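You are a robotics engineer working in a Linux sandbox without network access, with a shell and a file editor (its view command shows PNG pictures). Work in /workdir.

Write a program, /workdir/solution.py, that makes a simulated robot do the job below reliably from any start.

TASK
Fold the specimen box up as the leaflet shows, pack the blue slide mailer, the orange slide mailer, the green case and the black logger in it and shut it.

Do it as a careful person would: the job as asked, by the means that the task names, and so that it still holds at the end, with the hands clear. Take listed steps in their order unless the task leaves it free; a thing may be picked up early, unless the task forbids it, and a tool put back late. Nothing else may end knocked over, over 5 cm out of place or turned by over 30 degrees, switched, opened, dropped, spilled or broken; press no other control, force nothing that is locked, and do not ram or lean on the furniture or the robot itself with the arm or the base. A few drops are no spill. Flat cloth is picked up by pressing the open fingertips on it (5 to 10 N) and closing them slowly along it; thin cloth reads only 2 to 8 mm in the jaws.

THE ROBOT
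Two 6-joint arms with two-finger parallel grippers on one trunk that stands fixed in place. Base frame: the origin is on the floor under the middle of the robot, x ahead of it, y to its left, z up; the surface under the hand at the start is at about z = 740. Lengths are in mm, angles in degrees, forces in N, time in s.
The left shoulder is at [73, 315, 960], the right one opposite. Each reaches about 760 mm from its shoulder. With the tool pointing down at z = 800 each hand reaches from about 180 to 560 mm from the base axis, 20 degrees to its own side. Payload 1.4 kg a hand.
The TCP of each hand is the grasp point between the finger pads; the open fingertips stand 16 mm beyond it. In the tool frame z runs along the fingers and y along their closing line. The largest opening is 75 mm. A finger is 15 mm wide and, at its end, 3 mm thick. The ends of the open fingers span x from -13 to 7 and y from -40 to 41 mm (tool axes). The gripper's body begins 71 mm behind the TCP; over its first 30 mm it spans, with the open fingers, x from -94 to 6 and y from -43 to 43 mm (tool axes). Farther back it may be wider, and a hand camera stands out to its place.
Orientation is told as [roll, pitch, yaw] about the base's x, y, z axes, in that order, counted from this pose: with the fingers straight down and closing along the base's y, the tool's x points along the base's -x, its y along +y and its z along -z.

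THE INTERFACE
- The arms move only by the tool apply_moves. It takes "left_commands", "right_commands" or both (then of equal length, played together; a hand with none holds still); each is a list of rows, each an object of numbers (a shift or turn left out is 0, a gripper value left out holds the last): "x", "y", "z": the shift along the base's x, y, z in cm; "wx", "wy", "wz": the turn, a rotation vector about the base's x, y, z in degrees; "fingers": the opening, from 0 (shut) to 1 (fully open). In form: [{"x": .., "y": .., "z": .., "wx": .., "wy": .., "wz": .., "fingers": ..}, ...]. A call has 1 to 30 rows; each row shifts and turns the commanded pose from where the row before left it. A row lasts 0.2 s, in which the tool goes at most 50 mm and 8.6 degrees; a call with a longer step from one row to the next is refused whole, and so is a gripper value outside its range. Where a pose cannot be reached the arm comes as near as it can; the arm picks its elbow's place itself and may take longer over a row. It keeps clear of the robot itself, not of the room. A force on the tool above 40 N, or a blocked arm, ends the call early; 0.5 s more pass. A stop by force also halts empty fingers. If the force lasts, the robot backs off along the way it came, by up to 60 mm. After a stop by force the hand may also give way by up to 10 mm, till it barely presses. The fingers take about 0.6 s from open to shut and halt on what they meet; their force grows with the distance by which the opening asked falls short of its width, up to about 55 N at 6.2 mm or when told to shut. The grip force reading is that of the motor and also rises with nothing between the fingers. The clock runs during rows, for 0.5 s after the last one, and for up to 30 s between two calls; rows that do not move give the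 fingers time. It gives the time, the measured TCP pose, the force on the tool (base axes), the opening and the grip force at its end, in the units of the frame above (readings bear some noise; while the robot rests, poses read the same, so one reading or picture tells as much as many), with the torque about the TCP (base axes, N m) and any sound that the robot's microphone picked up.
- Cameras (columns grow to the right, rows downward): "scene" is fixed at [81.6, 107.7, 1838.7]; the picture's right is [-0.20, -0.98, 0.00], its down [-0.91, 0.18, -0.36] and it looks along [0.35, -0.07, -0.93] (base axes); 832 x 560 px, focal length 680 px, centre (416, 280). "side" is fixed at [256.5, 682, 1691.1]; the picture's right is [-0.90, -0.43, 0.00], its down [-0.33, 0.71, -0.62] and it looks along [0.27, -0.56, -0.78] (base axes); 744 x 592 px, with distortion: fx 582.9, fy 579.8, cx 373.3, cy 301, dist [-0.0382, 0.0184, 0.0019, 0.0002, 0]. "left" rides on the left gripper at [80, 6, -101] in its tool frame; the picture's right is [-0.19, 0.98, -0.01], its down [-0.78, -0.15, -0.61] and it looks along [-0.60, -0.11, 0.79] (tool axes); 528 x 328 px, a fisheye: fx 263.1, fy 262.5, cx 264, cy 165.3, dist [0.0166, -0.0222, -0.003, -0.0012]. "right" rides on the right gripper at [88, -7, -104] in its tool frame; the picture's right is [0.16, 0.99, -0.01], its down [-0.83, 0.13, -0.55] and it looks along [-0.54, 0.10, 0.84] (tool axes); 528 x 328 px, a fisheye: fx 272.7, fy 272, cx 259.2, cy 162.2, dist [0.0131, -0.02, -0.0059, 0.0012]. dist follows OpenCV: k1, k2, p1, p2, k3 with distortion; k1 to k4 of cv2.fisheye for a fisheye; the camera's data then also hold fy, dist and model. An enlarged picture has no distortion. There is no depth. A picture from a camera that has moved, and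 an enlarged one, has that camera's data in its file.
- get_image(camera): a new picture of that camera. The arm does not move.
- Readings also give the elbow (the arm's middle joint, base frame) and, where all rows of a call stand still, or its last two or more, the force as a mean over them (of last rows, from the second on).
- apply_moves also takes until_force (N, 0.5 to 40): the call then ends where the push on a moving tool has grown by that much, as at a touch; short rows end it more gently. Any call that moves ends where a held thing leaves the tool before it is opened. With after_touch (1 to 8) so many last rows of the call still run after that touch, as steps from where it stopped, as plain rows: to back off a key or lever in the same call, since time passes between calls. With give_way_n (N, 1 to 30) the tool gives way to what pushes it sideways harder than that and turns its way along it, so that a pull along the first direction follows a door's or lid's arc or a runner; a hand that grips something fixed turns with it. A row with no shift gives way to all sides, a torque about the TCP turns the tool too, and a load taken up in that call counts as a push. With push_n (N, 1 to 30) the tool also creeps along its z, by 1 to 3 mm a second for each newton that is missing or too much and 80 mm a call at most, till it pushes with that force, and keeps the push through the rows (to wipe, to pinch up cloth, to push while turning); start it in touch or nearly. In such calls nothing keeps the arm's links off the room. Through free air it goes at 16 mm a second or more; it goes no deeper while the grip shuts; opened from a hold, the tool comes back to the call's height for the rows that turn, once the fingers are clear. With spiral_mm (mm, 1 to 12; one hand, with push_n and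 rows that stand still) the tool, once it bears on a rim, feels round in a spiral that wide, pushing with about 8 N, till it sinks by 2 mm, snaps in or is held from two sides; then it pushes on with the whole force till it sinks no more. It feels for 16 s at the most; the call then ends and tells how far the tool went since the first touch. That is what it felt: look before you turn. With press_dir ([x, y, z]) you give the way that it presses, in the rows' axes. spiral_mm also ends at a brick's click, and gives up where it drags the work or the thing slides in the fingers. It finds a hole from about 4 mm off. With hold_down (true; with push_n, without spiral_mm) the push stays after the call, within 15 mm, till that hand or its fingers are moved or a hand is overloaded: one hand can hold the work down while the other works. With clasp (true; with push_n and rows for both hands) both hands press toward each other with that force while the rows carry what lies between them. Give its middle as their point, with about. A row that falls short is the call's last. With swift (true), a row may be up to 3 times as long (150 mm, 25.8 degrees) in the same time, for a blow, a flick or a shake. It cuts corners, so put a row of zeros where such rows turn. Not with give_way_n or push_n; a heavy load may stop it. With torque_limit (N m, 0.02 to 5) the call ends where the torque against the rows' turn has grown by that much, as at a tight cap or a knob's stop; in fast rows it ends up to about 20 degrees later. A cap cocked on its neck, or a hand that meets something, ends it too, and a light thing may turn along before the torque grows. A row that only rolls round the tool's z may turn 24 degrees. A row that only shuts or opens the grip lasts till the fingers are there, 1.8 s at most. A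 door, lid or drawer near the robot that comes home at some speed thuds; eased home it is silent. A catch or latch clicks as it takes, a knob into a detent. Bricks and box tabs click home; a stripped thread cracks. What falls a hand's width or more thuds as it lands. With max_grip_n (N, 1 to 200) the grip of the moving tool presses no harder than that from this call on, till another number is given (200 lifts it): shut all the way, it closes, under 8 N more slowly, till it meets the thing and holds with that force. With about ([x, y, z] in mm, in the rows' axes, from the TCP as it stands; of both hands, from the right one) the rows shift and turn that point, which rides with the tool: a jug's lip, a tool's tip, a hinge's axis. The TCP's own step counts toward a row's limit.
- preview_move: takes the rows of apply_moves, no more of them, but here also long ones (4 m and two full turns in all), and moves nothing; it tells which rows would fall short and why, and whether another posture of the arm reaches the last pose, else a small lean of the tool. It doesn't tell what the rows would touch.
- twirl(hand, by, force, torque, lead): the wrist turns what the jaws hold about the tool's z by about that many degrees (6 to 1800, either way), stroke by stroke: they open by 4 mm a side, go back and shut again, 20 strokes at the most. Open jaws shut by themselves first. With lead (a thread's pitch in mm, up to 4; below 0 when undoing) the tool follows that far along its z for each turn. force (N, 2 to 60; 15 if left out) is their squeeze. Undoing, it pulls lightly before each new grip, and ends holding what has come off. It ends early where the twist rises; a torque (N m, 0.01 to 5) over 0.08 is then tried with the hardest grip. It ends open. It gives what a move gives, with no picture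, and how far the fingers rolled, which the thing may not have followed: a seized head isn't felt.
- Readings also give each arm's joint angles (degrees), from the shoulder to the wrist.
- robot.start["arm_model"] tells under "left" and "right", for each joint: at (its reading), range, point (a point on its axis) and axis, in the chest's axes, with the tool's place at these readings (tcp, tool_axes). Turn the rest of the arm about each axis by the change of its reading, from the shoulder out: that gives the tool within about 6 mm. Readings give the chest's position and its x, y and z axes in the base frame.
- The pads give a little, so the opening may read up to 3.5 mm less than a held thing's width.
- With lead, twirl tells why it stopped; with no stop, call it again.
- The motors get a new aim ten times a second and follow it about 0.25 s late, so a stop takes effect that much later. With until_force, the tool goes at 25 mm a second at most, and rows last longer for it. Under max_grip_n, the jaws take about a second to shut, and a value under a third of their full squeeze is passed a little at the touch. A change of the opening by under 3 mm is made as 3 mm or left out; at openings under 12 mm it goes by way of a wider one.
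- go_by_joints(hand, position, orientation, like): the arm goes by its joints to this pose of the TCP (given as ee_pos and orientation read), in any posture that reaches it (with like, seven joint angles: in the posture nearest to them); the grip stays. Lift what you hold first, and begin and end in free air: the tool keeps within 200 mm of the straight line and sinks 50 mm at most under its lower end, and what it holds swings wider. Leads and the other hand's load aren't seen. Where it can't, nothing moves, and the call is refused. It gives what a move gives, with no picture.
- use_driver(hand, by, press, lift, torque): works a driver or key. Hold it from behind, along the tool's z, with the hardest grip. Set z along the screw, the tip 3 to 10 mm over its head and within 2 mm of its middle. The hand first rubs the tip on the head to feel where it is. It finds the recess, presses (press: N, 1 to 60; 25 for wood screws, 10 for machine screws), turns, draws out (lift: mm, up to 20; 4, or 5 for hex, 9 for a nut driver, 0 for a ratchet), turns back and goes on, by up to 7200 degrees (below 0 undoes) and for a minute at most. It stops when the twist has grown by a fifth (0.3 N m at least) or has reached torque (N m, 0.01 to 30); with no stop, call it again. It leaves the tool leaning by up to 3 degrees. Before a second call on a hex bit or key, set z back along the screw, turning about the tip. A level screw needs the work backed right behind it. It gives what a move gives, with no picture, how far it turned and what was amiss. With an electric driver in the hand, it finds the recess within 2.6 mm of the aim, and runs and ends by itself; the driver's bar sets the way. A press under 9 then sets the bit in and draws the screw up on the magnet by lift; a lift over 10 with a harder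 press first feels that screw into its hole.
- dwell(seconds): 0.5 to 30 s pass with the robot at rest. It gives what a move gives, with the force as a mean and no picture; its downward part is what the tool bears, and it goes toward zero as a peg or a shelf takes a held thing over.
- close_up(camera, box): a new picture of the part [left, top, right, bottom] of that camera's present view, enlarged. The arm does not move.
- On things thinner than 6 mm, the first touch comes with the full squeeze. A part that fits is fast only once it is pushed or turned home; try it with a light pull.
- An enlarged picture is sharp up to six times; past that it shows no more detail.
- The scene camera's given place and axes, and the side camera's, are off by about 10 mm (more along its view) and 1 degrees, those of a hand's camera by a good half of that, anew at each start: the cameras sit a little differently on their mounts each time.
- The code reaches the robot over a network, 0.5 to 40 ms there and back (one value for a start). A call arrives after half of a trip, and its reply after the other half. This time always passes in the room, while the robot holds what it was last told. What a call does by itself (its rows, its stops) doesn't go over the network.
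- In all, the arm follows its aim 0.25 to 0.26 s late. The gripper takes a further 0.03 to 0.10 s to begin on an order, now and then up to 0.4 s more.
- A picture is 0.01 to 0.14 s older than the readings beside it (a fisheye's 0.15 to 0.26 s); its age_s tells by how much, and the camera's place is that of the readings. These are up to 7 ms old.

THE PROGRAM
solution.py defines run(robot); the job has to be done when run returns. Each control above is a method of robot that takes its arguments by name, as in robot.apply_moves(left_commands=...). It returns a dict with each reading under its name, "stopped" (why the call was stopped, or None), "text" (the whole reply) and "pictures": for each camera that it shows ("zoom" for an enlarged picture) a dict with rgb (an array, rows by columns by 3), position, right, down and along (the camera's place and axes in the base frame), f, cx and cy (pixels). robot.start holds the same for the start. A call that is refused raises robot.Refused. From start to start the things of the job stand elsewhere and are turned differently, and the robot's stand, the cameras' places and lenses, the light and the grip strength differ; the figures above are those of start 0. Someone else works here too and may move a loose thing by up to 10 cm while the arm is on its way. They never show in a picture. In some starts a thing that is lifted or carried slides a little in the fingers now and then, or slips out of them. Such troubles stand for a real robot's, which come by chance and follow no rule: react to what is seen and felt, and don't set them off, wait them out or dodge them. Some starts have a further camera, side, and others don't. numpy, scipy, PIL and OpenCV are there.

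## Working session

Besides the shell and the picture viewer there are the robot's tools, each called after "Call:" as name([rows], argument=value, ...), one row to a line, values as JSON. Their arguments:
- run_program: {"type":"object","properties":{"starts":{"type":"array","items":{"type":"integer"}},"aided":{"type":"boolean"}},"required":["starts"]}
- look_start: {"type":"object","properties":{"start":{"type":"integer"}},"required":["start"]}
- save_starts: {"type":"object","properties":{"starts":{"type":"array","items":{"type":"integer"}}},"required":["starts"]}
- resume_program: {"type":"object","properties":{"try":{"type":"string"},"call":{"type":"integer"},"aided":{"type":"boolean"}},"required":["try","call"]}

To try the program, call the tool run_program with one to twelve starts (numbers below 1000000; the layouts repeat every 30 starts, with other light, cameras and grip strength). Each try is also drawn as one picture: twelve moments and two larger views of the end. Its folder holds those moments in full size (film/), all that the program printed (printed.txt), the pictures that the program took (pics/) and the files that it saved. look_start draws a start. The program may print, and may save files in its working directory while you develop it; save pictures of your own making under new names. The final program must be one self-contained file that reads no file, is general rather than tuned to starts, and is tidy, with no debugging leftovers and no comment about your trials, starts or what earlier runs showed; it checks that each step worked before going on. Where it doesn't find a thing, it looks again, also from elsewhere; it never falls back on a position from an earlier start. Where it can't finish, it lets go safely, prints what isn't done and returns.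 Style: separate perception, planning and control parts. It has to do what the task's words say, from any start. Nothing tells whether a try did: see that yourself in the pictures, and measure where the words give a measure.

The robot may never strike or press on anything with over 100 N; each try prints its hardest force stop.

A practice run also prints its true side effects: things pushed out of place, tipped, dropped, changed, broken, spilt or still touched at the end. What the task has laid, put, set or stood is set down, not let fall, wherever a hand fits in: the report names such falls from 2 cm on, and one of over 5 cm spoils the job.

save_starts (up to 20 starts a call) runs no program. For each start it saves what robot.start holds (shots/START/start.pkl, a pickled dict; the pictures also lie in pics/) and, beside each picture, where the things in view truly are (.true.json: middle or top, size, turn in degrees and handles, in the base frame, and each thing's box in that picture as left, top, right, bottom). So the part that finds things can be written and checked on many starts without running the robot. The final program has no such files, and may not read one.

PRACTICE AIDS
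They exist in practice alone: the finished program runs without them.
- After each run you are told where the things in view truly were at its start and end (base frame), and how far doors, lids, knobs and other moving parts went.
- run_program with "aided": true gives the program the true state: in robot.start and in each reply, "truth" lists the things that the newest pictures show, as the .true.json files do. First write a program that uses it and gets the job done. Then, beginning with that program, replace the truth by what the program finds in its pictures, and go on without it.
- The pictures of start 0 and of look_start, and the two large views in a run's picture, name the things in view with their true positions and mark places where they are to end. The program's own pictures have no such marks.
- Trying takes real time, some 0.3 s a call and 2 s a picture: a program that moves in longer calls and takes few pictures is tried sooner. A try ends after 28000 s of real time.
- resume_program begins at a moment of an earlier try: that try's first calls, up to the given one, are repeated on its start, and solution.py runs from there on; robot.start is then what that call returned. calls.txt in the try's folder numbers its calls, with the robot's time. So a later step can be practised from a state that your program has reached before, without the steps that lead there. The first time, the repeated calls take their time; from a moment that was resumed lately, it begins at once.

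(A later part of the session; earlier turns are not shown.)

```bash
cd /workdir; cat src/a_geometry.py src/b1_views.py
```

```text
"""Folds the specimen box, packs the four items into it and shuts it.

Parts: geometry (arm and box models), perception, planning, control and the job itself.
Lengths are in mm, angles in degrees, forces in N.
"""
import copy
import re
from collections import namedtuple
from contextlib import suppress
from functools import partial

import cv2
import numpy as np
from scipy.ndimage import map_coordinates
from scipy.optimize import least_squares

# ======================================================================================
# Geometry: vectors, arm model
# ======================================================================================

HANDS = ('left', 'right')
SIDE = {'left': 1, 'right': -1}
U, V, W = np.eye(3)
TIP = np.array([0, 0, 17.0])                    # end of the shut fingers, tool frame
WRIST = np.array([-44.0, 0, -166.3])            # wrist centre, tool frame
UPPER_ARM, FOREARM, WRIST_LINK, ELBOW_CRANK = 264.0, 252.2, 74.0, 13.76
JOINT_LOW = np.array([-148, -88, 2, -88, 2, -118.0])
JOINT_HIGH = np.array([173, 118, 175, 88, 178, 118.0])
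JOINT_STIFFNESS = np.array([80, 80, 80, 10, 10, 10.0])      # N m / rad
FULL_OPENING = 75.0


class Trouble(Exception):
    """A step of the job did not work."""


def vec(*values):
    return np.array(values, float)


def unit(v):
    return np.asarray(v, float) / np.linalg.norm(v)


def cross(a, b):
    return np.array([a[1] * b[2] - a[2] * b[1], a[2] * b[0] - a[0] * b[2], a[0] * b[1] - a[1] * b[0]])


def sin(degrees):
    return np.sin(np.radians(degrees))


def cos(degrees):
    return np.cos(np.radians(degrees))


def heading(v):
    return np.degrees(np.arctan2(v[1], v[0]))


def wrap(degrees):
    return (degrees + 180) % 360 - 180


def rot(turn):
    """Rotation matrix of a rotation vector."""
    return cv2.Rodrigues(np.radians(np.asarray(turn, float)))[0]


def turn_of(R):
    """Rotation vector of a rotation matrix."""
    return np.degrees(cv2.Rodrigues(np.ascontiguousarray(R))[0].ravel())


def grid(*ranges):
    """All combinations of values, each given by its largest size and its step."""
    axes = [np.arange(-int(most / step), int(most / step) + 1) * step for most, step in ranges]
    return np.stack(np.meshgrid(*axes, indexing='ij'), -1).reshape(-1, len(axes)).astype(float)


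def steps(start, end, step):
    """Values after `start` up to `end`, about `step` apart."""
    return np.linspace(start, end, max(1, int(np.ceil(abs(end - start) / step))) + 1)[1:]


class Block(namedtuple('Block', 'middle half R')):
    """A thing that is near enough to a cuboid."""

    def skin(self):
        return self.middle + (grid((1, 0.5), (1, 1), (1, 1)) * self.half) @ self.R.T

    def distances(self, points):
        beyond = np.abs((points - self.middle) @ self.R) - self.half
        return np.linalg.norm(np.maximum(beyond, 0), axis=-1) + np.minimum(beyond.max(-1), 0)

    def gap(self, other):
        return min(self.distances(other.skin()).min(), other.distances(self.skin()).min())


def tool_axes(along, camera):
    """Tool orientation with the fingers along a direction and the camera toward another."""
    z = unit(along)
    x = unit(camera - z * (camera @ z))
    return np.stack([x, cross(z, x), z], 1)


def read_pose(reply, hand):
    roll, pitch, yaw = reply[hand + '_orientation']
    R = rot(yaw * W) @ rot(pitch * V) @ rot(roll * U) @ np.diag([-1.0, 1, -1])
    return np.array(reply[hand + '_ee_pos'], float), R


def shoulder(hand):
    return vec(60, 300 * SIDE[hand], 960)


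def inverse(hand, p, R):
    """Joint angles of a TCP pose, and how far the arm is from being stretched out."""
    s = SIDE[hand]
    d = p + R @ WRIST - shoulder(hand)
    azimuth = heading(d)
    out, across = vec(cos(azimuth), sin(azimuth), 0), vec(-sin(azimuth), cos(azimuth), 0)
    z = R[:, 2]
    pitch = (np.degrees(np.arctan2(z @ out, z[2])) + 30) % 360 - 30
    a, b = np.hypot(d[0], d[1]) - 20 - WRIST_LINK * sin(pitch), d[2] - WRIST_LINK * cos(pitch)
    span = np.hypot(a, b)
    bend = np.degrees(np.arccos(np.clip((span ** 2 - UPPER_ARM ** 2 - FOREARM ** 2) / (2 * UPPER_ARM * FOREARM), -1, 1)))
    q2 = np.degrees(np.arctan2(a, b) - np.arctan2(FOREARM * sin(bend), UPPER_ARM + FOREARM * cos(bend)))
    q3 = bend + ELBOW_CRANK
    q5 = 90 + s * np.degrees(np.arcsin(np.clip(z @ across, -1, 1)))
    t = R.T @ (sin(pitch) * W - cos(pitch) * out)
    q = vec(-s * azimuth, q2, q3, pitch - q2 - q3, q5, -s * np.degrees(np.arctan2(t[1], -t[0])))
    return q, UPPER_ARM + FOREARM - span


Chain = namedtuple('Chain', 'p R points axes')


def forward(hand, q):
    """TCP pose, and a point and the axis of every joint."""
    s = SIDE[hand]
    out = vec(cos(q[0]), -s * sin(q[0]), 0)
    across = cross(W, out)

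    def toward(pitch):
        return sin(pitch) * out + cos(pitch) * W

    pitch = q[1] + q[2] + q[3]
    root = shoulder(hand) + 20 * out
    elbow = root + UPPER_ARM * toward(q[1])
    cuff = elbow + FOREARM * toward(q[1] + q[2] - ELBOW_CRANK)
    wrist = cuff + WRIST_LINK * toward(pitch)
    z = sin(q[4]) * toward(pitch) - s * cos(q[4]) * across
    swing = toward(pitch - 90)
    x = -cos(q[5]) * swing + s * sin(q[5]) * cross(z, swing)
    R = np.stack([x, cross(z, x), z], 1)
    points = np.array([shoulder(hand), root, elbow, cuff, wrist, wrist])
    axes = np.array([-s * W, across, across, across, s * swing, -s * z])
    return Chain(wrist - R @ WRIST, R, points, axes)


class Aim(namedtuple('Aim', 'p R force torque')):
    """Where a tool truly is to be, and the force and torque (about the TCP) that it is to exert."""

    @staticmethod
    def of(point, R, at=TIP, force=(0, 0, 0)):
        """The tool's point `at` lies at `point` and exerts `force`."""
        force = np.asarray(force, float)
        return Aim(point - R @ at, R, force, cross(R @ at, force))

    def point(self, at=TIP):
        return self.p + self.R @ at

    def shifted(self, shift):
        return self._replace(p=self.p + shift)

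    def backed(self, distance):
        return self.pushing((0, 0, 0)).shifted(-distance * self.R[:, 2])

    def pushing(self, force, at=TIP):
        return Aim.of(self.point(at), self.R, at, force)

    def blend(self, other, k):
        R = rot(k * turn_of(other.R @ self.R.T)) @ self.R
        return Aim(self.p + k * (other.p - self.p), R, self.force + k * (other.force - self.force),
                   self.torque + k * (other.torque - self.torque))


def load_deflection(chain, aim):
    """How far the soft joints must be commanded past their place to exert the aim's load."""
    moments = np.cross(chain.p - chain.points, aim.force) + aim.torque
    return np.degrees((moments * chain.axes).sum(1) / 1000 / JOINT_STIFFNESS)


def compliance(chain):
    """How far the fingertips give for each newton, as a matrix."""
    levers = np.cross(chain.axes, chain.p + chain.R @ TIP - chain.points)
    return levers.T @ (levers / JOINT_STIFFNESS[:, None]) / 1000


class Kinematics:
    """Where an arm truly is for the joint angles that it reads.

    Its errors: joint zeros, shift and tilt of its foot, shift and turn of its camera, and sag.
    """

    DOUBTS = np.repeat([0.6, 2.3, 9, 3, 0.7, 4.5, 0.5, 0.03], [3, 3, 1, 2, 2, 3, 3, 1])

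    def __init__(self, hand, errors=np.zeros(18)):
        self.hand, self.zeros, self.sag = hand, errors[:6], 0.05 + errors[17]
        self.tilt = rot([*errors[9:11], 0])
        self.shift = errors[6:9] + shoulder(hand) - self.tilt @ shoulder(hand)
        self.camera_shift, self.camera_turn = errors[11:14], rot(errors[14:17])

    def droop(self, q):
        chain = forward(self.hand, q)
        return self.sag * load_deflection(chain, Aim.of(chain.p, chain.R, vec(-30, 0, -100), -8 * W))

    def forward(self, q):
        p, R, points, axes = forward(self.hand, q + self.zeros + self.droop(q + self.zeros))
        return Chain(self.tilt @ p + self.shift, self.tilt @ R, points @ self.tilt.T + self.shift, axes @ self.tilt.T)

    def inverse(self, aim):
        """The joint readings at an aim, and how much room they leave (below 0: out of reach)."""
        q, slack = inverse(self.hand, (aim.p - self.shift) @ self.tilt, self.tilt.T @ aim.R)
        q = q - self.zeros - self.droop(q)
        return q, min((q - JOINT_LOW).min(), (JOINT_HIGH - q).min(), slack / 2)

    def aim(self, q):
        return Aim.of(*self.forward(q)[:2], at=np.zeros(3))

    def camera(self, read, view):
        """The true axes and place of the hand's camera, from the read pose of the tool and the view as it was told."""
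        p, R = self.forward(inverse(self.hand, *read)[0])[:2]
        return R @ self.camera_turn @ read[1].T @ view.R, p + R @ ((view.t - read[0]) @ read[1] + self.camera_shift)


# ======================================================================================
# Geometry: box model
#
# Box frame: origin in the middle of the base, v toward the lid, w up, and u across, away from
# the robot in the working pose. The box is symmetric, so this frame may be a mirrored one.
# ======================================================================================

CARD = 1.5                                      # half the card's thickness
Panel = namedtuple('Panel', 'parent hinge out outline')
SLOTS = [np.array([(31.8, -77.2), (31.8, -72.5), (69, -72.5), (69, -77.2)]) * (s, 1) for s in (1, -1)]


def build_panels():
    def symmetric(*half):
        return np.array(list(half) + [(-u, v) for u, v in half[::-1]], float)

    panels = {
        'base': Panel(None, 0 * U, U, symmetric((91.5, -81.5), (91.5, 81.5))),
        'front': Panel('base', -81.55 * V, -V, symmetric((92.8, -132.6), (92.8, -87.5), (91.5, -81.5))),
        'ridge': Panel('front', -132.6 * V, -V, symmetric((88.1, -139.4), (88.4, -132.6))),
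        'inner': Panel('ridge', -139.4 * V, -V, symmetric(
            (32.7, -188.6), (35, -191.6), (65.7, -191.6), (68, -188.6), (85.5, -188.6), (88.1, -139.4))),
        'back': Panel('base', 81.55 * V, V, symmetric((91.5, 81.5), (91.4, 132.5))),
        'lid': Panel('back', 132.5 * V, V, symmetric((87.1, 132.5), (87.1, 139), (87.1, 279.2), (87.1, 285.5))),
        'flap': Panel('lid', 285.5 * V, V, symmetric((81, 285.5), (70.2, 328))),
    }
    side = np.array([(91.5, -78.1), (142.3, -78.1), (142.3, 78.1), (91.5, 78.1)])
    ear = np.array([(94.9, 78.1), (140.2, 78.1), (140.2, 117.5), (130.1, 137.2), (94.9, 137.2)])
    wing = np.array([(87.1, 139), (96.2, 141.6), (103.2, 146.3), (112, 155.4), (121.3, 169.7), (129.4, 186.2),
                     (129.4, 262), (87.1, 279.2)])
    for name, s in (('far', 1), ('near', -1)):
        panels[name + ' side'] = Panel('base', 91.5 * s * U, s * U, side * (s, 1))
        panels[name + ' front ear'] = Panel(name + ' side', vec(91.5 * s, -78.1, 0), -V, ear * (s, -1))
        panels[name + ' back ear'] = Panel(name + ' side', vec(91.5 * s, 78.1, 0), V, ear * (s, 1))
        panels[name + ' wing'] = Panel('lid', 87.1 * s * U, s * U, wing * (s, 1))
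    return panels


PANELS = build_panels()


class Box:
    """The pose of the box's base and the fold angle of every other panel."""

    def __init__(self, R, t, angles=None):
        self.R, self.t = R, t
        self.angles = dict.fromkeys(PANELS, 0.0) if angles is None else angles
        self._frames, self._blocks = {'base': (R, t)}, []

    def frame(self, name):
        """Map from the flat blank to the room for the points of a panel."""
        if name not in self._frames:
            panel = PANELS[name]
            R, t = self.frame(panel.parent)
            fold = rot(self.angles[name] * cross(panel.out, W))
            self._frames[name] = R @ fold, t + R @ (panel.hinge - fold @ panel.hinge)
        return self._frames[name]

    def frames(self):
        return tuple(map(np.array, zip(*map(self.frame, PANELS))))

    def point(self, flat, name='base'):
        R, t = self.frame(name)
        return np.asarray(flat, float) @ R.T + t

    def way(self, flat, name='base'):
        return np.asarray(flat, float) @ self.frame(name)[0].T

    def corners(self, name):
        return self.point(np.pad(PANELS[name].outline, ((0, 0), (0, 1))), name)

    def all_corners(self):
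        return np.vstack([self.corners(name) for name in PANELS])

    def block(self, name):
        low, high = PANELS[name].outline.min(0), PANELS[name].outline.max(0)
        return Block(self.point([*(low + high) / 2, 0], name), vec(*(high - low) / 2, CARD), self.frame(name)[0])

    def distances(self, points):
        if not self._blocks:
            self._blocks = [self.block(name) for name in PANELS]
        return np.min([block.distances(points) for block in self._blocks], axis=0)

    def local(self, point):
        return (point - self.t) @ self.R

    def folded(self, angles):
        return Box(self.R, self.t, {**self.angles, **angles})

    def moved(self, shift=0.0, turn=(0, 0, 0), about=None):
        """Turned about a point of the room (its own middle if none is given), then shifted."""
        about, R = self.t if about is None else about, rot(turn)
        return Box(R @ self.R, about + R @ (self.t - about) + shift, self.angles)

    def tipped(self, name, angle):
        """Turned about the crease of a panel that stays where it is, till that crease has this angle."""
        R, t = self.frame(name)
        flat = Box(np.eye(3), np.zeros(3), {**self.angles, name: angle})
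        R1, t1 = flat.frame(name)
        return Box(R @ R1.T, t - R @ R1.T @ t1, flat.angles)

    def rolled(self, angle):
        """Stood on the foot of one side wall, the far side (below 0: the near side) raised by an angle."""
        return self.moved(turn=angle * cross(self.way(U), W), about=self.point(vec(-93 * np.sign(angle), 0, -CARD)))

    def way_to(self, other):
        """The shift and the turn on the table that lead to another pose."""
        return (other.t - self.t) * vec(1, 1, 0), wrap(heading(other.R[:, 1]) - heading(self.R[:, 1]))

    def aim(self, point, along, camera, name='base', force=(0, 0, 0), at=TIP):
        """An aim told in the flat coordinates of a panel."""
        R = tool_axes(self.way(along, name), self.way(camera, name))
        return Aim.of(self.point(point, name), R, at, self.way(force, name))
# ======================================================================================
# Perception: pictures, and the box's edges in them
# ======================================================================================

DIRECTIONS = 16                                 # edge directions that are told apart
FULL_CONTRAST = 0.09                            # step in log brightness per pixel that counts as a sure edge


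class View:
    """A picture and the camera that took it."""

    def __init__(self, picture):
        self.R = rot(turn_of(np.stack([picture['right'], picture['down'], picture['along']], 1)))
        self.t = np.array(picture['position'], float)
        self.focal = vec(picture['f'], picture.get('fy', picture['f']))
        self.centre = vec(picture['cx'], picture['cy']) - 0.5
< truncated lines 367-389 >
...us * bent * self.focal + self.centre

    def scale(self, points):
        """Pixels per mm."""
        return self.focal[0] / np.linalg.norm(points - self.t, axis=-1)

    def cells(self, pixels):
        """Rows and columns; what lies outside the picture falls on its rim."""
        rows, columns = self.free.shape
        return (np.clip(pixels[..., 1] + 0.5, 0, rows - 1).astype(int), np.clip(pixels[..., 0] + 0.5, 0, columns - 1).astype(int))

    def sees(self, points):
        return self.free[self.cells(self.project(points))] > 0

    def hide(self, posture):
        """Blanks out an arm."""
        centres, radii = posture.balls(whole=True)
        ahead = (centres - self.t) @ self.R[:, 2] > np.maximum(0.3 * np.linalg.norm(centres - self.t, axis=1), 1.6 * radii + 12)
        centres, radii = centres[ahead], radii[ahead]
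        margin = 7 if self.fisheye is None else 4
        for (x, y), radius in zip(self.project(centres), (radii + margin) * self.scale(centres)):
            cv2.circle(self.free, (int(x), int(y)), int(radius) + 1, 0, -1)
        for finger in np.split(posture.fingers, 2):
            if ((finger - self.t) @ self.R[:, 2]).min() > 30:
                cv2.fillConvexPoly(self.free, cv2.convexHull(self.project(finger).astype(np.int32)), 0)

    def colours(self, points):
        """The colours at a grid of points."""
        pixels = self.project(points).astype(np.float32)
        return cv2.remap(self.rgb, pixels[..., 0], pixels[..., 1], cv2.INTER_LINEAR)

    def edge_maps(self, slack):
        """For each direction, how sure it is that an edge with its dark side on the right runs within `slack` pixels."""
        slack = max(1, int(round(slack)))
        if slack not in self._edge_maps:
            gx, gy = (cv2.Sobel(self.light, cv2.CV_32F, *order, scale=1 / 8 / FULL_CONTRAST) * self.free for order in ((1, 0), (0, 1)))
            maps = []
            for angle in np.arange(DIRECTIONS) * 360 / DIRECTIONS:
                c, s = float(cos(angle)), float(sin(angle))
                fall = s * gx - c * gy
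                sure = np.clip(np.abs(fall) - 1.5 * np.abs(c * gx + s * gy) - 0.1, 0, 1) * np.where(fall > 0, 1, 0.5).astype(np.float32)
                maps.append(cv2.blur(cv2.dilate(sure, np.ones((slack | 1,) * 2, np.uint8)), (slack + 1 | 1,) * 2))
            self._edge_maps[slack] = np.array(maps)
        return self._edge_maps[slack]

    def support(self, points, tangents, slack):
        """How well edges in these places (the last but one axis runs over them) agree with the picture."""
        if not points.shape[-2]:
            return np.zeros(points.shape[:-2])
        pixels = self.project(points)
        run = self.project(points + tangents) - pixels
        direction = np.rint(np.arctan2(run[..., 1], run[..., 0]) * (DIRECTIONS / 2 / np.pi)).astype(int) % DIRECTIONS
        cells = self.cells(pixels)
        return ((self.edge_maps(slack)[(direction, *cells)] - 0.25) * self.free[cells]).sum(-1)


def sample_edges(spacing=5.0):
    """Points along all cuts and creases: panel, flat point, way out of the panel, and crease (-1 for a cut)."""
    samples = []
    for index, (name, panel) in enumerate(PANELS.items()):
        sense = np.sign(cv2.contourArea(panel.outline.astype(np.float32), oriented=True))
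        loops = [(panel.outline, sense)] + [(slot, s) for slot, s in zip(SLOTS, (1, -1)) if name == 'base']
        joined = [other for other in PANELS if PANELS[other].parent == name or other == name != 'base']
        for loop, sense in loops:
            for a, b in zip(loop, np.roll(loop, -1, 0)):
                length = np.linalg.norm(b - a)
                out = sense * cross(vec(*b - a, 0), W) / length
                for k in np.linspace(2.5, length - 2.5, int(length / spacing)) / length:
                    point = vec(*a + k * (b - a), 0)
                    creases = [PANEL_NAMES.index(other) for other in joined
                               if abs((point - PANELS[other].hinge) @ PANELS[other].out) < 0.3]
                    samples.append((index, point, out, creases[0] if creases else -1))
    return [np.array(column) for column in zip(*samples)]


PANEL_NAMES = list(PANELS)
PANEL_LOW, PANEL_HIGH = (np.array([pick(panel.outline, 0) for panel in PANELS.values()]) for pick in (np.min, np.max))
EDGE_PANEL, EDGE_POINT, EDGE_OUT, EDGE_CREASE = sample_edges()


class Edges:
    """The edges of the box that a view shows. Their tangents have the darker side on the right."""

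    def __init__(self, box, view):
        R, t = box.frames()
        eyes = np.einsum('kji,kj->ki', R, view.t - t)                   # the camera in each panel's flat coordinates
        ray = eyes[EDGE_PANEL] - EDGE_POINT
        ray /= np.linalg.norm(ray, axis=1, keepdims=True)
        face = np.where(ray[:, 2:] > 0, 1, -1)
        bend = np.where(EDGE_CREASE < 0, 0, np.array(list(box.angles.values()))[EDGE_CREASE])
        corner = EDGE_POINT + face * CARD * (W - np.tan(np.radians(np.clip(bend, -90, 90) / 2))[:, None] * EDGE_OUT)
        shows = (EDGE_CREASE < 0) | (np.abs(bend) > 25)
        end_on = (EDGE_CREASE < 0) & ((ray * EDGE_OUT).sum(1) > 0.75)   # both rims of these cuts show
        run = np.linalg.det(box.R) * face * np.cross(W, EDGE_OUT)
        self.panel = np.r_[EDGE_PANEL[shows], EDGE_PANEL[end_on]]
        self.flat = np.r_[corner[shows], (EDGE_POINT - face * CARD * W)[end_on]]
        points = self.points(box)
        keep = view.sees(points)
        local = (points[None, keep] - t[:, None]) @ R
        share = local[..., 2] / (local[..., 2] - eyes[:, None, 2] + 1e-9)
        hit = local[..., :2] + share[..., None] * (eyes[:, None, :2] - local[..., :2])
        inside = ((hit > PANEL_LOW[:, None] + 0.5) & (hit < PANEL_HIGH[:, None] - 0.5)).all(-1)
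        own = np.arange(len(R))[:, None] == self.panel[keep]
        keep[keep] = ~(inside & (share > 0) & (share < 1) & ~own).any(0)
        self.panel, self.flat = self.panel[keep], self.flat[keep]
        self.where = points[keep]
        self.tangents = np.einsum('nij,nj->ni', R[self.panel], np.r_[run[shows], -run[end_on]][keep])

    def points(self, box):
        R, t = box.frames()
        return np.einsum('nij,nj->ni', R[self.panel], self.flat) + t[self.panel]

    def match(self, view, reach):
        """Looks across every edge, up to `reach` mm, for the likeliest step in brightness."""
        pixels, scale = view.project(self.where), view.scale(self.where)
        run = view.project(self.where + self.tangents) - pixels
        self.normals = run[:, ::-1] * (-1, 1) / (np.linalg.norm(run, axis=1, keepdims=True) + 1e-9)
        span = np.clip(reach * scale, 1.5, 30)[:, None]
        offsets = np.arange(-np.ceil(span.max(initial=1)) - 1, np.ceil(span.max(initial=1)) + 1.1, 0.5)
        line = pixels[:, None] + offsets[:, None] * self.normals[:, None]
        light = map_coordinates(view.light, [line[..., 1], line[..., 0]], order=1, mode='nearest')
        fall = (light[:, :-2] - light[:, 2:]) / FULL_CONTRAST
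        step = np.abs(np.diff(np.exp(light), axis=1))
        step = step[:, 1:] + step[:, :-1]
        before, here, after, offsets = step[:, :-2], step[:, 1:-1], step[:, 2:], offsets[2:-2]
        sure = (np.sqrt(np.minimum(np.abs(fall), 2)) * np.where(fall > 0, 1, 0.5) * (np.abs(fall) > 0.2))[:, 1:-1]
        sure *= (here > before) & (here >= after) & (view.free[view.cells(line[:, 2:-2])] > 0) & (np.abs(offsets) <= span)
        best = np.arange(len(sure)), np.argmax(sure * (1 - 0.5 * (offsets / span) ** 2), axis=1)
        between = 0.25 * (before - after)[best] / np.minimum((before - 2 * here + after)[best], -1e-6)
        self.found = pixels + (offsets[best[1]] + np.clip(between, -0.5, 0.5))[:, None] * self.normals
        self.sure, self.noise = np.minimum(sure[best], 1), np.hypot(0.35, 0.3 * scale)
        self.spread = np.maximum(span[:, 0] / 5 / self.noise, 1.2)
        return self

    def misses(self, box, view):
        """Distances to the matched steps, in units of their noise."""
        return ((view.project(self.points(box)) - self.found) * self.normals).sum(1) / self.noise


Fit = namedtuple('Fit', 'box views edges agree information')


def fit_edges(model, doubts, reaches):
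    """Lays the box's edges on those of the pictures.

    `model` makes the box and the views from unknowns that are expected within `doubts` of zero.
    """
    x, doubts = np.zeros(len(doubts)), np.asarray(doubts, float)
    for reach in reaches:
        box, views = model(x)
        edges = [Edges(box, view).match(view, reach) for view in views]

        def misses(values):
            state, cameras = model(values)
            return np.concatenate([e.misses(state, view) for e, view in zip(edges, cameras)])

        sure, spread = (np.concatenate([getattr(e, name) for e in edges]) for name in ('sure', 'spread'))
        miss = misses(x)
        slopes = np.stack([(misses(x + 0.02 * step) - miss) / 0.02 for step in np.eye(len(x))], 1)
        step = np.zeros(len(x))
        for width in (4, 2, 1, 1, 1, 1):
            weights = 0.1 * sure / (1 + ((miss + slopes @ step) / (width * spread)) ** 2) ** 1.5
            information = slopes.T @ (slopes * weights[:, None])
            step = -np.linalg.solve(information + np.diag(doubts ** -2), slopes.T @ (weights * miss) + x / doubts ** 2)
        x += step
    return Fit(*model(x), edges, sure * (np.abs(misses(x)) < 2.5), information)


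def search_pose(box, views, shift, turn, step):
    """The pose on the table, within a shift and a turn of the given one, that the pictures support best."""
    shifts = grid((shift, step), (shift, step), (0, 1))
    seen = [Edges(box, view) for view in views]
    radius = max(np.linalg.norm(e.where - box.t, axis=1).max(initial=100) for e in seen)
    best, most = box, -np.inf
    for (angle,) in grid((turn, np.degrees(1.4 * step / radius))):
        R, support = rot(angle * W), 0
        for view, e in zip(views, seen):
            some = slice(None, None, 1 + len(e.where) * len(shifts) // 150000)
            points = (e.where[some] - box.t) @ R.T + box.t + shifts[:, None]
            support = support + some.step * view.support(points, e.tangents[some] @ R.T, 1.5 * step * view.scale(box.t))
        if support.max() > most:
            best, most = box.moved(shifts[support.argmax()], angle * W), support.max()
    return best, most


def locate_camera(view, box, turn, shift):
    """The true pose of a camera that sees the box, if it is within about a turn and a shift of the given one."""
    edges = Edges(box, view)
    if turn > 1.5:
        turns = grid(*[(turn, 1.5)] * 3)
        undo = np.array([rot(t) for t in turns])
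        support = view.support((edges.where - view.t)[::3] @ undo + view.t, edges.tangents[::3] @ undo, 0.04 * view.focal[0])
        view = view.nudged(turns[support.argmax()])
    return fit_edges(lambda x: (box, [view.nudged(x[:3], x[3:], box.t)]), [turn] * 3 + [shift] * 3, (16, 16, 10, 10, 6, 4, 2.5))


def branch(name):
    """A panel and all that hang on it."""
    return [name] + [other for child in PANELS if PANELS[child].parent == name for other in branch(child)]


def search_fold(box, views, seen, name, span):
    """The angle of one crease, within a span of the given one, that the pictures support best."""
    panel, turns = PANELS[name], grid((span, 1.5))[:, 0]
    hinge, axis = box.point(panel.hinge, name), cross(box.way(panel.out, name), box.way(W, name))
    swings = np.array([rot(turn * axis).T for turn in turns])
    support = -3 * (turns / span) ** 2
    for view, e in zip(views, seen):
        some = np.isin(e.panel, [PANEL_NAMES.index(other) for other in branch(name)])
        points = (e.points(box)[some] - hinge) @ swings + hinge
        support += view.support(points, e.tangents[some] @ swings, 3 * view.scale(box.t))
    return box.folded({name: box.angles[name] + turns[support.argmax()]})


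def search_any_fold(box, views, name):
    """Like `search_fold`, for a crease of which nothing is known."""
    def support(state):
        return sum(view.support(e.where, e.tangents, 4.5 * view.scale(box.t)) for view in views for e in [Edges(state, view)])

    best = max((box.folded({name: angle}) for angle in range(-8, 122, 4)), key=support)
    return best if support(best) > support(box) + 3 else box


def fit_box(box, views, doubts):
    """Fits the pose and the doubted angles. The first view is trusted; the others may be a little off."""
    def model(x):
        angles, nudges = x[6:6 + len(doubts)], x[6 + len(doubts):].reshape(-1, 6)
        state = box.moved(x[:3], x[3:6]).folded({name: box.angles[name] + a for name, a in zip(doubts, angles)})
        return state, views[:1] + [view.nudged(n[:3], n[3:]) for view, n in zip(views[1:], nudges)]

    return fit_edges(model, [4, 4, 0.4, 0.3, 0.3, 2, *doubts.values()] + [0.4, 0.4, 0.4, 1.5, 1.5, 1.5] * len(views[1:]), (6, 4, 3, 2))


def agreement(fit, names=PANELS):
    """How many points on the edges of these panels are in sight, and what share of them was found."""
    some = np.isin(np.concatenate([e.panel for e in fit.edges]), [PANEL_NAMES.index(name) for name in names])
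    return some.sum(), fit.agree[some].sum() / max(some.sum(), 1)


def track(box, views, doubts):
    """The state of the box near an expected one; `doubts` tells how far each angle may be off."""
    box = search_pose(box, views[:1], 15, 5, 2.5)[0]
    seen = [Edges(box, view) for view in views]
    for name in 2 * [name for name in doubts if doubts[name] > 3]:
        box = search_fold(box, views, seen, name, 2 * doubts[name])
    fit = fit_box(box, views, doubts)
    lost = [name for name in doubts for count, share in [agreement(fit, [name])] if doubts[name] > 3 and count > 8 and share < 0.25]
    box = fit.box
    for name in lost:
        box = search_any_fold(box, fit.views, name)
    return fit if box is fit.box else fit_box(box, views, doubts)


Sighting = namedtuple('Sighting', 'hand read told found')       # a hand camera's view as told, and as found from the box


def calibrate(box, sightings):
    """The errors of both arms, and the shift and turn that bring the box to where it truly is."""
    doubts = np.r_[20, 20, 20, 1.5, Kinematics.DOUBTS, Kinematics.DOUBTS]

    def unpack(x):
        x = x * doubts
        return {hand: Kinematics(hand, errors) for hand, errors in zip(HANDS, np.split(x[4:], 2))}, x[:3], x[3] * W

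    def misses(x):
        models, shift, turn = unpack(x)
        rows = []
        for hand, read, told, found in sightings:
            R, t = models[hand].camera(read, told)
            found, ahead = found.nudged(turn, shift, box.t), np.linalg.norm(box.t - found.t) * 0.6 * W
            rows += [(found.t + found.R @ ahead - t - R @ ahead) / 0.5, turn_of(found.R @ R.T) / 0.12]
        rows = np.concatenate(rows)
        return np.r_[3 * np.arcsinh(rows / 3), x]

    return unpack(least_squares(misses, np.zeros(len(doubts)), ftol=1e-3).x)
```

```bash
cd /workdir; sed -n 14,42p src/b1_views.py; cat src/b2_table.py src/c_clearance.py src/d1_grips.py
```

```text
        self.t = np.array(picture['position'], float)
        self.focal = vec(picture['f'], picture.get('fy', picture['f']))
        self.centre = vec(picture['cx'], picture['cy']) - 0.5
        self.fisheye = picture['dist'] if picture.get('model') == 'fisheye' else None
        self.rgb = np.asarray(picture['rgb'], np.float32)
        self.light = cv2.GaussianBlur(np.log(self.rgb @ np.float32([0.2, 0.4, 0.4]) + 25), (0, 0), 0.8)
        self.free = np.pad(np.ones(np.subtract(self.light.shape, 6), np.uint8), 3)      # 0 where nothing is seen
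        self._edge_maps = {}

    def placed(self, R, t):
        view = copy.copy(self)
        view.R, view.t = R, t
        return view

    def nudged(self, turn, shift=0.0, about=None):
        about, R = self.t if about is None else about, rot(turn)
        return self.placed(R @ self.R, about + R @ (self.t - about) + shift)

    def project(self, points):
        local = (points - self.t) @ self.R
        if self.fisheye is None:
            return local[..., :2] / np.maximum(local[..., 2:], 1) * self.focal + self.centre
        radius = np.hypot(local[..., :1], local[..., 1:2]) + 1e-9
        angle = np.minimum(np.arctan2(radius, local[..., 2:]), 1.45)
        bent = angle * np.polyval([*self.fisheye[::-1], 1], angle ** 2)
        return local[..., :2] / radius * bent * self.focal + self.centre

    def scale(self, points):
        """Pixels per mm."""
# ======================================================================================
# Perception: the table and the loose things on it
# ======================================================================================

ITEM_SIZES = {'blue slide mailer': vec(84, 30, 18), 'orange slide mailer': vec(84, 30, 18),
              'green case': vec(49, 36, 18), 'black logger': vec(56, 33, 17)}
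LEAFLET_HALF, LEAFLET_LEAN = vec(110, 212, 155), 25


def ramp(values, low, high):
    return np.clip((values - low) / (high - low), 0, 1).astype(np.float32)


def commonest_colour(view, points):
    if len(points) < 20:
        return None
    colours = np.log(view.colours(points[None])[0] + 15)
    alike = np.abs(colours[::5, None] - colours).max(-1) < 0.1
    return np.median(colours[alike[alike.sum(1).argmax()]], axis=0)


class TopView:
    """A picture laid on a level plane. Its colours are told as log ratios to the table's."""

    def __init__(self, view, table, middle, half, cell):
        rows, columns = (np.arange(-h, h + 0.1, cell) for h in half)
        self.points = middle + np.stack(np.broadcast_arrays(rows[:, None], columns, 0.0), -1)
        self.cell, self.seen = cell, view.sees(self.points)
        self.tone = np.log(view.colours(self.points) + 15) - table
        light = self.tone.mean(-1)
        self.bare = ramp(np.abs(light + 0.03), 0.42, 0.26) * ramp(np.ptp(self.tone, axis=-1), 0.2, 0.1) * self.seen
        self.white = ramp(self.tone.min(-1), 0.1, 0.4) * self.seen

    def at(self, values, points):
        cells = (points - self.points[0, 0]) / self.cell
        return map_coordinates(values.astype(np.float32), [cells[..., 0], cells[..., 1]], order=1)

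    def coloured_like(self, name):
        red, green, blue = np.moveaxis(self.tone, -1, 0)
        return self.seen * {'blue': ramp(blue - red, 0.2, 0.6) * ramp(green - red, 0, 0.15),
                            'orange': ramp(red - blue, 0.4, 0.8) * ramp(red - green, 0.25, 0.45),
                            'green': ramp(green - np.maximum(red, blue), 0.06, 0.25),
                            'black': ramp(self.tone.max(-1), -0.1, -0.4)}[name.split()[0]]


def spot_item(top, name, where):
    """The likeliest place of an item's top, a coloured rim round a white label, and how well it matches (1: fully)."""
    size, colour = ITEM_SIZES[name], top.coloured_like(name)
    span = np.arange(-int(66 / top.cell), int(66 / top.cell) + 1) * top.cell

    def mean(values, mask):
        return cv2.filter2D(values, -1, (mask / mask.sum()).astype(np.float32), borderType=cv2.BORDER_CONSTANT)

    inside = np.maximum(top.white, 0.2 * colour)
    others = sum(top.coloured_like(other) for other in ITEM_SIZES if other != name and 'black' not in other)
    match = np.zeros(colour.shape, np.float32)
    for yaw in range(0, 180, 15):
        along, across = span[:, None] * cos(yaw) + span * sin(yaw), span * cos(yaw) - span[:, None] * sin(yaw)
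        beyond = np.maximum(np.abs(along) - size[0] / 2, np.abs(across) - size[1] / 2)
        label = (np.abs(along) < 0.34 * size[0]) & (np.abs(across) < 0.36 * size[1])
        match = np.maximum(match, mean(colour - others, (beyond < 0) & ~label) * (0.5 + mean(inside, label))
                           - 1.5 * mean(colour, np.abs(beyond - 19) < 4))
    match *= where
    return top.points.reshape(-1, 3)[match.argmax()], match.max()


def outline_item(view, table, name, near):
    """The cuboid whose outline is that of the item's colour near a point of its top; None if it is not seen whole."""
    size, top = ITEM_SIZES[name], TopView(view, table, near, (75, 75), 0.75)
    around, brightest = np.linalg.norm(top.points - near, axis=-1) < 30, top.tone.max(-1)
    colour = brightest < 0.62 * np.percentile(brightest[around], 4) if 'black' in name else top.coloured_like(name) > 0.4
    _, whites, stats, _ = cv2.connectedComponentsWithStats((top.white > 0.3).astype(np.uint8))
    thing = colour | (whites > 0) & (stats[whites, cv2.CC_STAT_AREA] * top.cell ** 2 < size[0] * size[1])
    patches = cv2.connectedComponents(cv2.dilate(thing.astype(np.uint8), np.ones((5, 5))))[1] * thing
    patch = patches == 1 + np.bincount(patches[around], minlength=2)[1:].argmax()
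    if patch.sum() < 200 or not top.seen[cv2.dilate(patch.astype(np.uint8), np.ones((5, 5))) > 0].all():
        return None
    points, ray = top.points[patch], near - view.t
    foot = size[2] * ray / ray[2] * vec(1, 1, 0)        # where the item's foot appears, from its top
    options = []
    for yaw in range(0, 90, 2):
        R = rot(yaw * W)
        low, high = np.percentile(points @ R, (0.5, 99.5), axis=0) - (np.minimum(foot @ R, 0), np.maximum(foot @ R, 0))
        length, width = (high - low)[:2]
        options.append((length * width + np.abs(foot @ R) @ (width, length, 0), yaw, length, width, R @ (low + high) / 2))
    _, yaw, length, width, middle = min(options)
    if width > length:
        yaw, length, width = yaw + 90, width, length
    if not (-15 < length - size[0] < 12 and size[2] - 5 < width < size[1] + 10):
        return None
    return Block(middle - size[2] / 2 * W, vec(max(length, size[0]), width, size[2]) / 2, rot(yaw * W))


def find_item(view, table, name, around, half, allowed=None):
    """Looks for an item that lies within a rectangle round a point of its floor; None if it is not found."""
    top = TopView(view, table, around + ITEM_SIZES[name][2] * W, np.add(half, 66), 2.5)
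    place, match = spot_item(top, name, True if allowed is None else allowed(top.points))
    return outline_item(view, table, name, place) if match > 0.3 else None


def find_table_edge(top, box):
    """A point on the table's near edge, and the level direction from it onto the table."""
    usable = top.seen & (box.distances(top.points) > 8)
    tone = cv2.blur(top.tone, (5, 3))
    change = np.roll(tone, -3, 0) - np.roll(tone, 3, 0)
    step = ramp(np.abs(change).max(-1) + 2 * np.ptp(change, axis=-1), 0.05, 0.3) * np.roll(usable, 3, 0) * np.roll(usable, -3, 0)
    step *= np.roll(top.bare, -5, 0) * ramp(np.ptp(np.roll(tone, -5, 0), axis=-1), 0.15, 0.03)
    lines, ys = grid((150, 3), (15, 0.5)) + (290, 0), np.arange(-500, 700, 10.0)
    xs = lines[:, :1] - np.tan(np.radians(lines[:, 1:])) * ys
    x, turn = lines[top.at(step, np.stack(np.broadcast_arrays(xs, ys, 0.0), -1)).sum(1).argmax()]
    return vec(x, 0, top.points[0, 0, 2]), rot(turn * W) @ U


def find_leaflet(top, box):
    """The space behind the leaflet's foot, a straight border between the table and a bright face; None if there is none."""
    face = ramp(cv2.dilate(top.tone.mean(-1), np.ones((3, 3))), 0.15, 0.35) * top.seen * (box.distances(top.points) > 5)
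    step = (np.roll(face, -3, 0) + np.roll(face, -12, 0)) * np.roll(1 - face, 3, 0) * np.roll(1 - face, 12, 0) * top.seen / 2
    step = cv2.dilate(step.astype(np.float32), np.ones((3, 1)))
    middles = top.points[::2, ::5][top.points[::2, ::5, 0] > 480]
    best, most = None, 0.3
    for (turn,) in grid((36, 1.5)):
        R = rot(turn * W)
        match = top.at(step, middles[:, None] + np.linspace(-1, 1, 22)[:, None] * (LEAFLET_HALF[1] - 8) * R[:, 1]).mean(1)
        if match.max() > most:
            foot, R = middles[match > match.max() - 0.02].mean(0), R @ rot(LEAFLET_LEAN * V)
            best, most = Block(foot + R @ (LEAFLET_HALF * (1, 0, 1)), LEAFLET_HALF, R), match.max()
    return best
# ======================================================================================
# Planning: clearances and paths through free air
# ======================================================================================

# Capsules (link, one end, other end, radius). Links: upper arm, forearm, wrist, hand, two fingers.
CAPSULES = [(0, (0, 0, 0), (264, 0, 0), 45), (1, (0, 0, 0), (15, 0, 55), 50), (1, (30, 0, 55), (252, 0, 0), 36),
            (2, (0, -15, 0), (0, 15, 0), 36), (2, (74, 0, 45), (74, 0, 75), 36), (2, (25, 0, 45), (50, 0, 70), 32),
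            (3, (-44, 0, -166), (-44, 0, -95), 33), (3, (-80, 26, -76), (-8, 26, -76), 21),
            (3, (-80, -26, -76), (-8, -26, -76), 21), (3, (-14, 0, -115), (85, 0, -113), 10),
            (3, (95, 0, -112), (96, 0, -111), 22)]
CAPSULES += [(link, *c) for link in (4, 5) for c in (
    ((0, 2, 14), (0, 12, -55), 8), ((-10, 3, 5), (-50, 10, -45), 8), ((-85, 10, -60), (0, 15, -58), 15))]
CAPSULE_LINK = np.array([c[0] for c in CAPSULES])
CAPSULE_ENDS = np.array([c[1:3] for c in CAPSULES], float)
CAPSULE_RADIUS = np.array([c[3] for c in CAPSULES], float)
FINGERS_FROM = 11
PLATE = Block(vec(40, 0, 853), vec(122, 427, 42), np.eye(3))        # it carries the arms


def finger_skin():
    """Points on one finger, its pad at y = 0."""
    points = []
    for depth in np.arange(0, 55, 4.0):
        back, front, thick = -6 - 0.94 * depth, 6 + 0.1 * depth, 3 + 0.3 * depth
        points += [(x, y, 17 - depth) for x in np.linspace(back, front, 4) for y in (0, thick)]
    return np.array(points)


FINGER_SKIN = finger_skin()


def link_frames(chain, opening):
    joints, across = chain.points[1:5], chain.axes[1]
    origins, frames = list(joints[:3]), []
    for a, b in zip(joints, joints[1:]):
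        x = unit(b - a)
        frames.append(np.stack([x, across, cross(x, across)], 1))
    half = chain.R[:, 1] * opening / 2
    origins += [chain.p, chain.p + half, chain.p - half]
    frames += [chain.R, chain.R, chain.R * vec(1, -1, 1)]
    return np.array(origins), np.array(frames)


class Posture:
    """The space that an arm takes up, with points of its load in the tool frame."""

    def __init__(self, chain, opening, load=np.zeros((0, 3))):
        origins, frames = link_frames(chain, opening)
        self.ends = origins[CAPSULE_LINK, None] + np.einsum('kij,knj->kni', frames[CAPSULE_LINK], CAPSULE_ENDS)
        self.fingers = np.vstack([FINGER_SKIN @ frames[k].T + origins[k] for k in (4, 5)])
        self.load = load @ chain.R.T + chain.p

    def balls(self, fine=True, whole=False):
        """Centres and radii of balls that fill the arm from the elbow on; with `fine`, the fingers' true skin is used."""
        keep = np.arange(len(CAPSULES)) > (-1 if whole else 1)
        if fine:
            keep[FINGERS_FROM:] = False
            keep[[-1, -4]] = True
        a, b = self.ends[keep, 0], self.ends[keep, 1]
        centres = (a + (b - a) * np.linspace(0, 1, 7)[:, None, None]).reshape(-1, 3)
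        radii = np.tile(CAPSULE_RADIUS[keep], 7)
        if fine:
            return np.vstack([centres, self.fingers, self.load]), np.r_[radii, np.zeros(len(self.fingers) + len(self.load))]
        return centres, radii

    def gap_to_arm(self, other):
        a, c = self.ends[:, None, 0], other.ends[None, :, 0]
        d1, d2, r = self.ends[:, None, 1] - a, other.ends[None, :, 1] - c, a - c
        l1, l2, b = (d1 * d1).sum(-1), (d2 * d2).sum(-1), (d1 * d2).sum(-1)
        r1, r2 = (d1 * r).sum(-1), (d2 * r).sum(-1)
        s = np.clip((b * r2 - r1 * l2) / np.maximum(l1 * l2 - b * b, 1e-9), 0, 1)
        t = np.clip((b * s + r2) / l2, 0, 1)
        s = np.clip((b * t - r1) / l1, 0, 1)
        distance = np.linalg.norm(r + d1 * s[..., None] - d2 * t[..., None], axis=-1)
        return (distance - CAPSULE_RADIUS[:, None] - CAPSULE_RADIUS).min()

    def gap_to(self, thing, fine=True):
        centres, radii = self.balls(fine)
        return (thing.distances(centres) - radii).min()

    def gap_to_level(self, height, fingers=True):
        centres, radii = self.balls()
        return (centres[:, 2] - radii)[fingers | (radii > 0)].min() - height


class Room:
    """What is known of the things around the arms."""

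    def __init__(self):
        self.table = 740.0                      # height of the table top
        self.edge = None                        # a point on its near edge, and the way from there onto it
        self.box = None
        self.blocks = {}                        # the leaflet and the items, by name

    def inside_edge(self, points):
        return (points - self.edge[0]) @ self.edge[1]

    def gaps(self, posture, other):
        """For each obstacle, how much more room a travelling arm has than it needs."""
        gaps = [posture.gap_to_arm(other) - 28, posture.gap_to(PLATE, False) - 28, posture.gap_to_level(self.table) - 35]
        return np.array(gaps + [posture.gap_to(thing) - 20 for thing in (self.box, *self.blocks.values()) if thing is not None])


def parked(hand, wide=False):
    """A pose at the robot's side from which the arm does not hide the box, or with `wide`, the table."""
    x, y = (110, 540) if wide else (260, 420)
    point = vec(x, y * SIDE[hand], 935)
    return Aim.of(point, tool_axes(-W, vec(-1, 0 if wide else 0.6 * SIDE[hand], 0)))


def joint_line(q0, q1, stride=1.0):
    count = int(np.ceil((np.abs(q1 - q0) / vec(4, 4, 4, 7, 7, 7)).max() / stride + 1e-6))
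    return q0 + (q1 - q0) * np.linspace(0, 1, count + 1)[1:, None]


def free_path(model, q0, q1, gaps):
    """Joint angles along a way through free air, or None. Near its ends it may be as tight as they are."""
    def needed(q):
        return np.minimum(0, np.minimum(*(g - 3 + 0.5 * np.abs(q - end)[:3].max() for g, end in ends)))

    def clear(a, b):
        key = a.tobytes() + b.tobytes()
        if key not in known:
            known[key] = all((gaps(q) >= needed(q)).all() for q in chance.permutation(joint_line(a, b, 0.6)))
        return known[key]

    def retreats(q):
        aim = model.aim(q)
        inward = unit((shoulder(model.hand) - aim.p) * vec(1, 1, 0))
        found = [q]
        for back, up in ((0, 40), (60, 0), (0, 90), (70, 70), (0, 150)):
            options = (model.inverse(aim.backed(back).shifted(up * W + pull * inward)) for pull in (0, 30, 60))
            found += [there for there, reach in options if reach > 6][:1]
        return found

    def length(route):
        return sum(len(joint_line(a, b)) for a, b in zip(route, route[1:]))

    known, ends, chance = {}, [(gaps(q0), q0), (gaps(q1), q1)], np.random.default_rng(0)
    rest = model.inverse(parked(model.hand))[0]
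    pairs = [(a, b) for a in retreats(q0) for b in retreats(q1)]
    detours = (q0 + q1 + rest) / 3 + chance.normal(size=(60, 6)) * vec(20, 15, 15, 20, 20, 40)
    for middle in [[], [rest]] + [[q] for q in np.clip(detours, JOINT_LOW + 10, JOINT_HIGH - 10)]:
        for route in sorted(([q0, a, *middle, b, q1] for a, b in pairs), key=length):
            if all(clear(a, b) for a, b in zip(route, route[1:])):
                return np.vstack([joint_line(a, b) for a, b in zip(route, route[1:]) if a is not b])
    return None
# ======================================================================================
# Planning: grips on the card
# ======================================================================================


class Grip(namedtuple('Grip', 'panel point along camera')):
    """A pinch on a panel: place of the fingertips, their direction and the camera's side, in flat coordinates."""

    def on(self, box, force=(0, 0, 0)):
        return box.aim(self.point, self.along, self.camera, self.panel).pushing(force)


def leaning(direction, toward, angle):
    """The direction of fingers whose hand leans over toward one side."""
    return cos(angle) * direction - sin(angle) * toward


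def wall_grip(name, end, lean, v=0.0, depth=26.0):
    """On a side wall, by the hand at that end of the box (1: the lid's, -1: the front)."""
    out = PANELS[name].out
    return Grip(name, (142.3 - depth) * out + v * V, leaning(-out, end * V, lean), end * V)


def ear_grip(name, lean=0.0):
    """On an ear's top edge. The wrist's range decides on which side the camera is."""
    panel = PANELS[name]
    top = PANELS[panel.parent].out
    near = top @ U < 0
    point = 126 * top + (78.1 + (38 if near else 44)) * panel.out
    return Grip(name, point, leaning(-top, panel.out, lean), -panel.out if near else panel.out)


def wing_grip(name):
    """On a wing's front end."""
    out = PANELS[name].out
    return Grip(name, 113 * out + 243 * V, leaning(-out, V, 68), V - out)


NEAR_EDGE = vec(-142.3, 5, -CARD)                               # where a finger lifts the flat blank
FRONT_GRIP = Grip('front', vec(0, -105, 3.4), V, -U)            # on the finished, double front wall
FLAP_GRIP = Grip('flap', vec(-10, 305, 0), leaning(-V, -U, 45), -U)


def propped(flat, tool):
    """The state of a blank that stands on its far crease with its near wall in the fingers, and that grip."""
    tip, along = flat.local(tool.point()) - 91.5 * U, tool.R[:, 2] @ flat.R
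    a, d = tip[::2], unit(along[::2])
    to_crease = -(a @ d) - np.sqrt(max((a @ d) ** 2 - a @ a + 183 ** 2, 0))
    to_crease = np.clip(to_crease, 10, 45)
    tipped = heading((a + to_crease * d) * (-1, 1))
    box = flat.tipped('far side', tipped).folded({'near side': heading(d * (1, -1)) - tipped})
    return box, wall_grip('near side', 1, np.degrees(np.arcsin(-along[1])), tip[1], 50.8 - to_crease)


def buckled(lid):
    """The angles at which the lid's far end stands just behind the foot of the back wall, so that a push down bends the lid's crease."""
    return {'back': 84 - heading(vec(51 + 173 * cos(lid), 173 * sin(lid))), 'lid': lid, 'flap': 3}


def behind_lid(box, reach, push, down=None):
    """Aim and opening of a hand that pushes the back wall with one fingertip and has the other on the lid."""
    wall, lid = box.point(vec(0, 120, -3), 'back'), box.point(vec(0, 132.5 + reach, -3), 'lid')
    chord = (lid - wall) @ box.R
    lean, opening = min(heading(chord[1:] * (-1, 1)), 72), min(np.linalg.norm(chord) - 3, FULL_OPENING)
    R = tool_axes(box.way(leaning(leaning(-W, V, lean), -U, 12)), box.way(-U))
    lower_tip = TIP - np.sign(R[2, 1]) * (opening / 2 + CARD) * V
    return Aim.of(wall, R, lower_tip, box.way(vec(0, -push, -(reach / 30 if down is None else down)))), opening


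def touching(hand, point, force=(0, 0, 0)):
    """Shut fingertips on a point, the hand leaning toward its shoulder as far as the reach needs."""
    inward = (shoulder(hand) - point) * vec(1, 1, 0)
    lean = np.interp(np.linalg.norm(inward), (380, 610, 690), (8, 38, 56))
    roll = np.interp(lean, (34, 54), (0, 68))
    along = leaning(-W, unit(inward), lean)
    R = rot(SIDE[hand] * roll * along) @ tool_axes(along, inward)
    return Aim.of(point, R, TIP + 6 * U, force)


def springs_back_to(angle, held=0.0):
    """The angle that a crease keeps after it was held at another for so many seconds."""
    return np.interp(held, (0, 4, 12, 30), (0.54, 0.59, 0.61, 0.64)) * max(angle - 11, 0)
```

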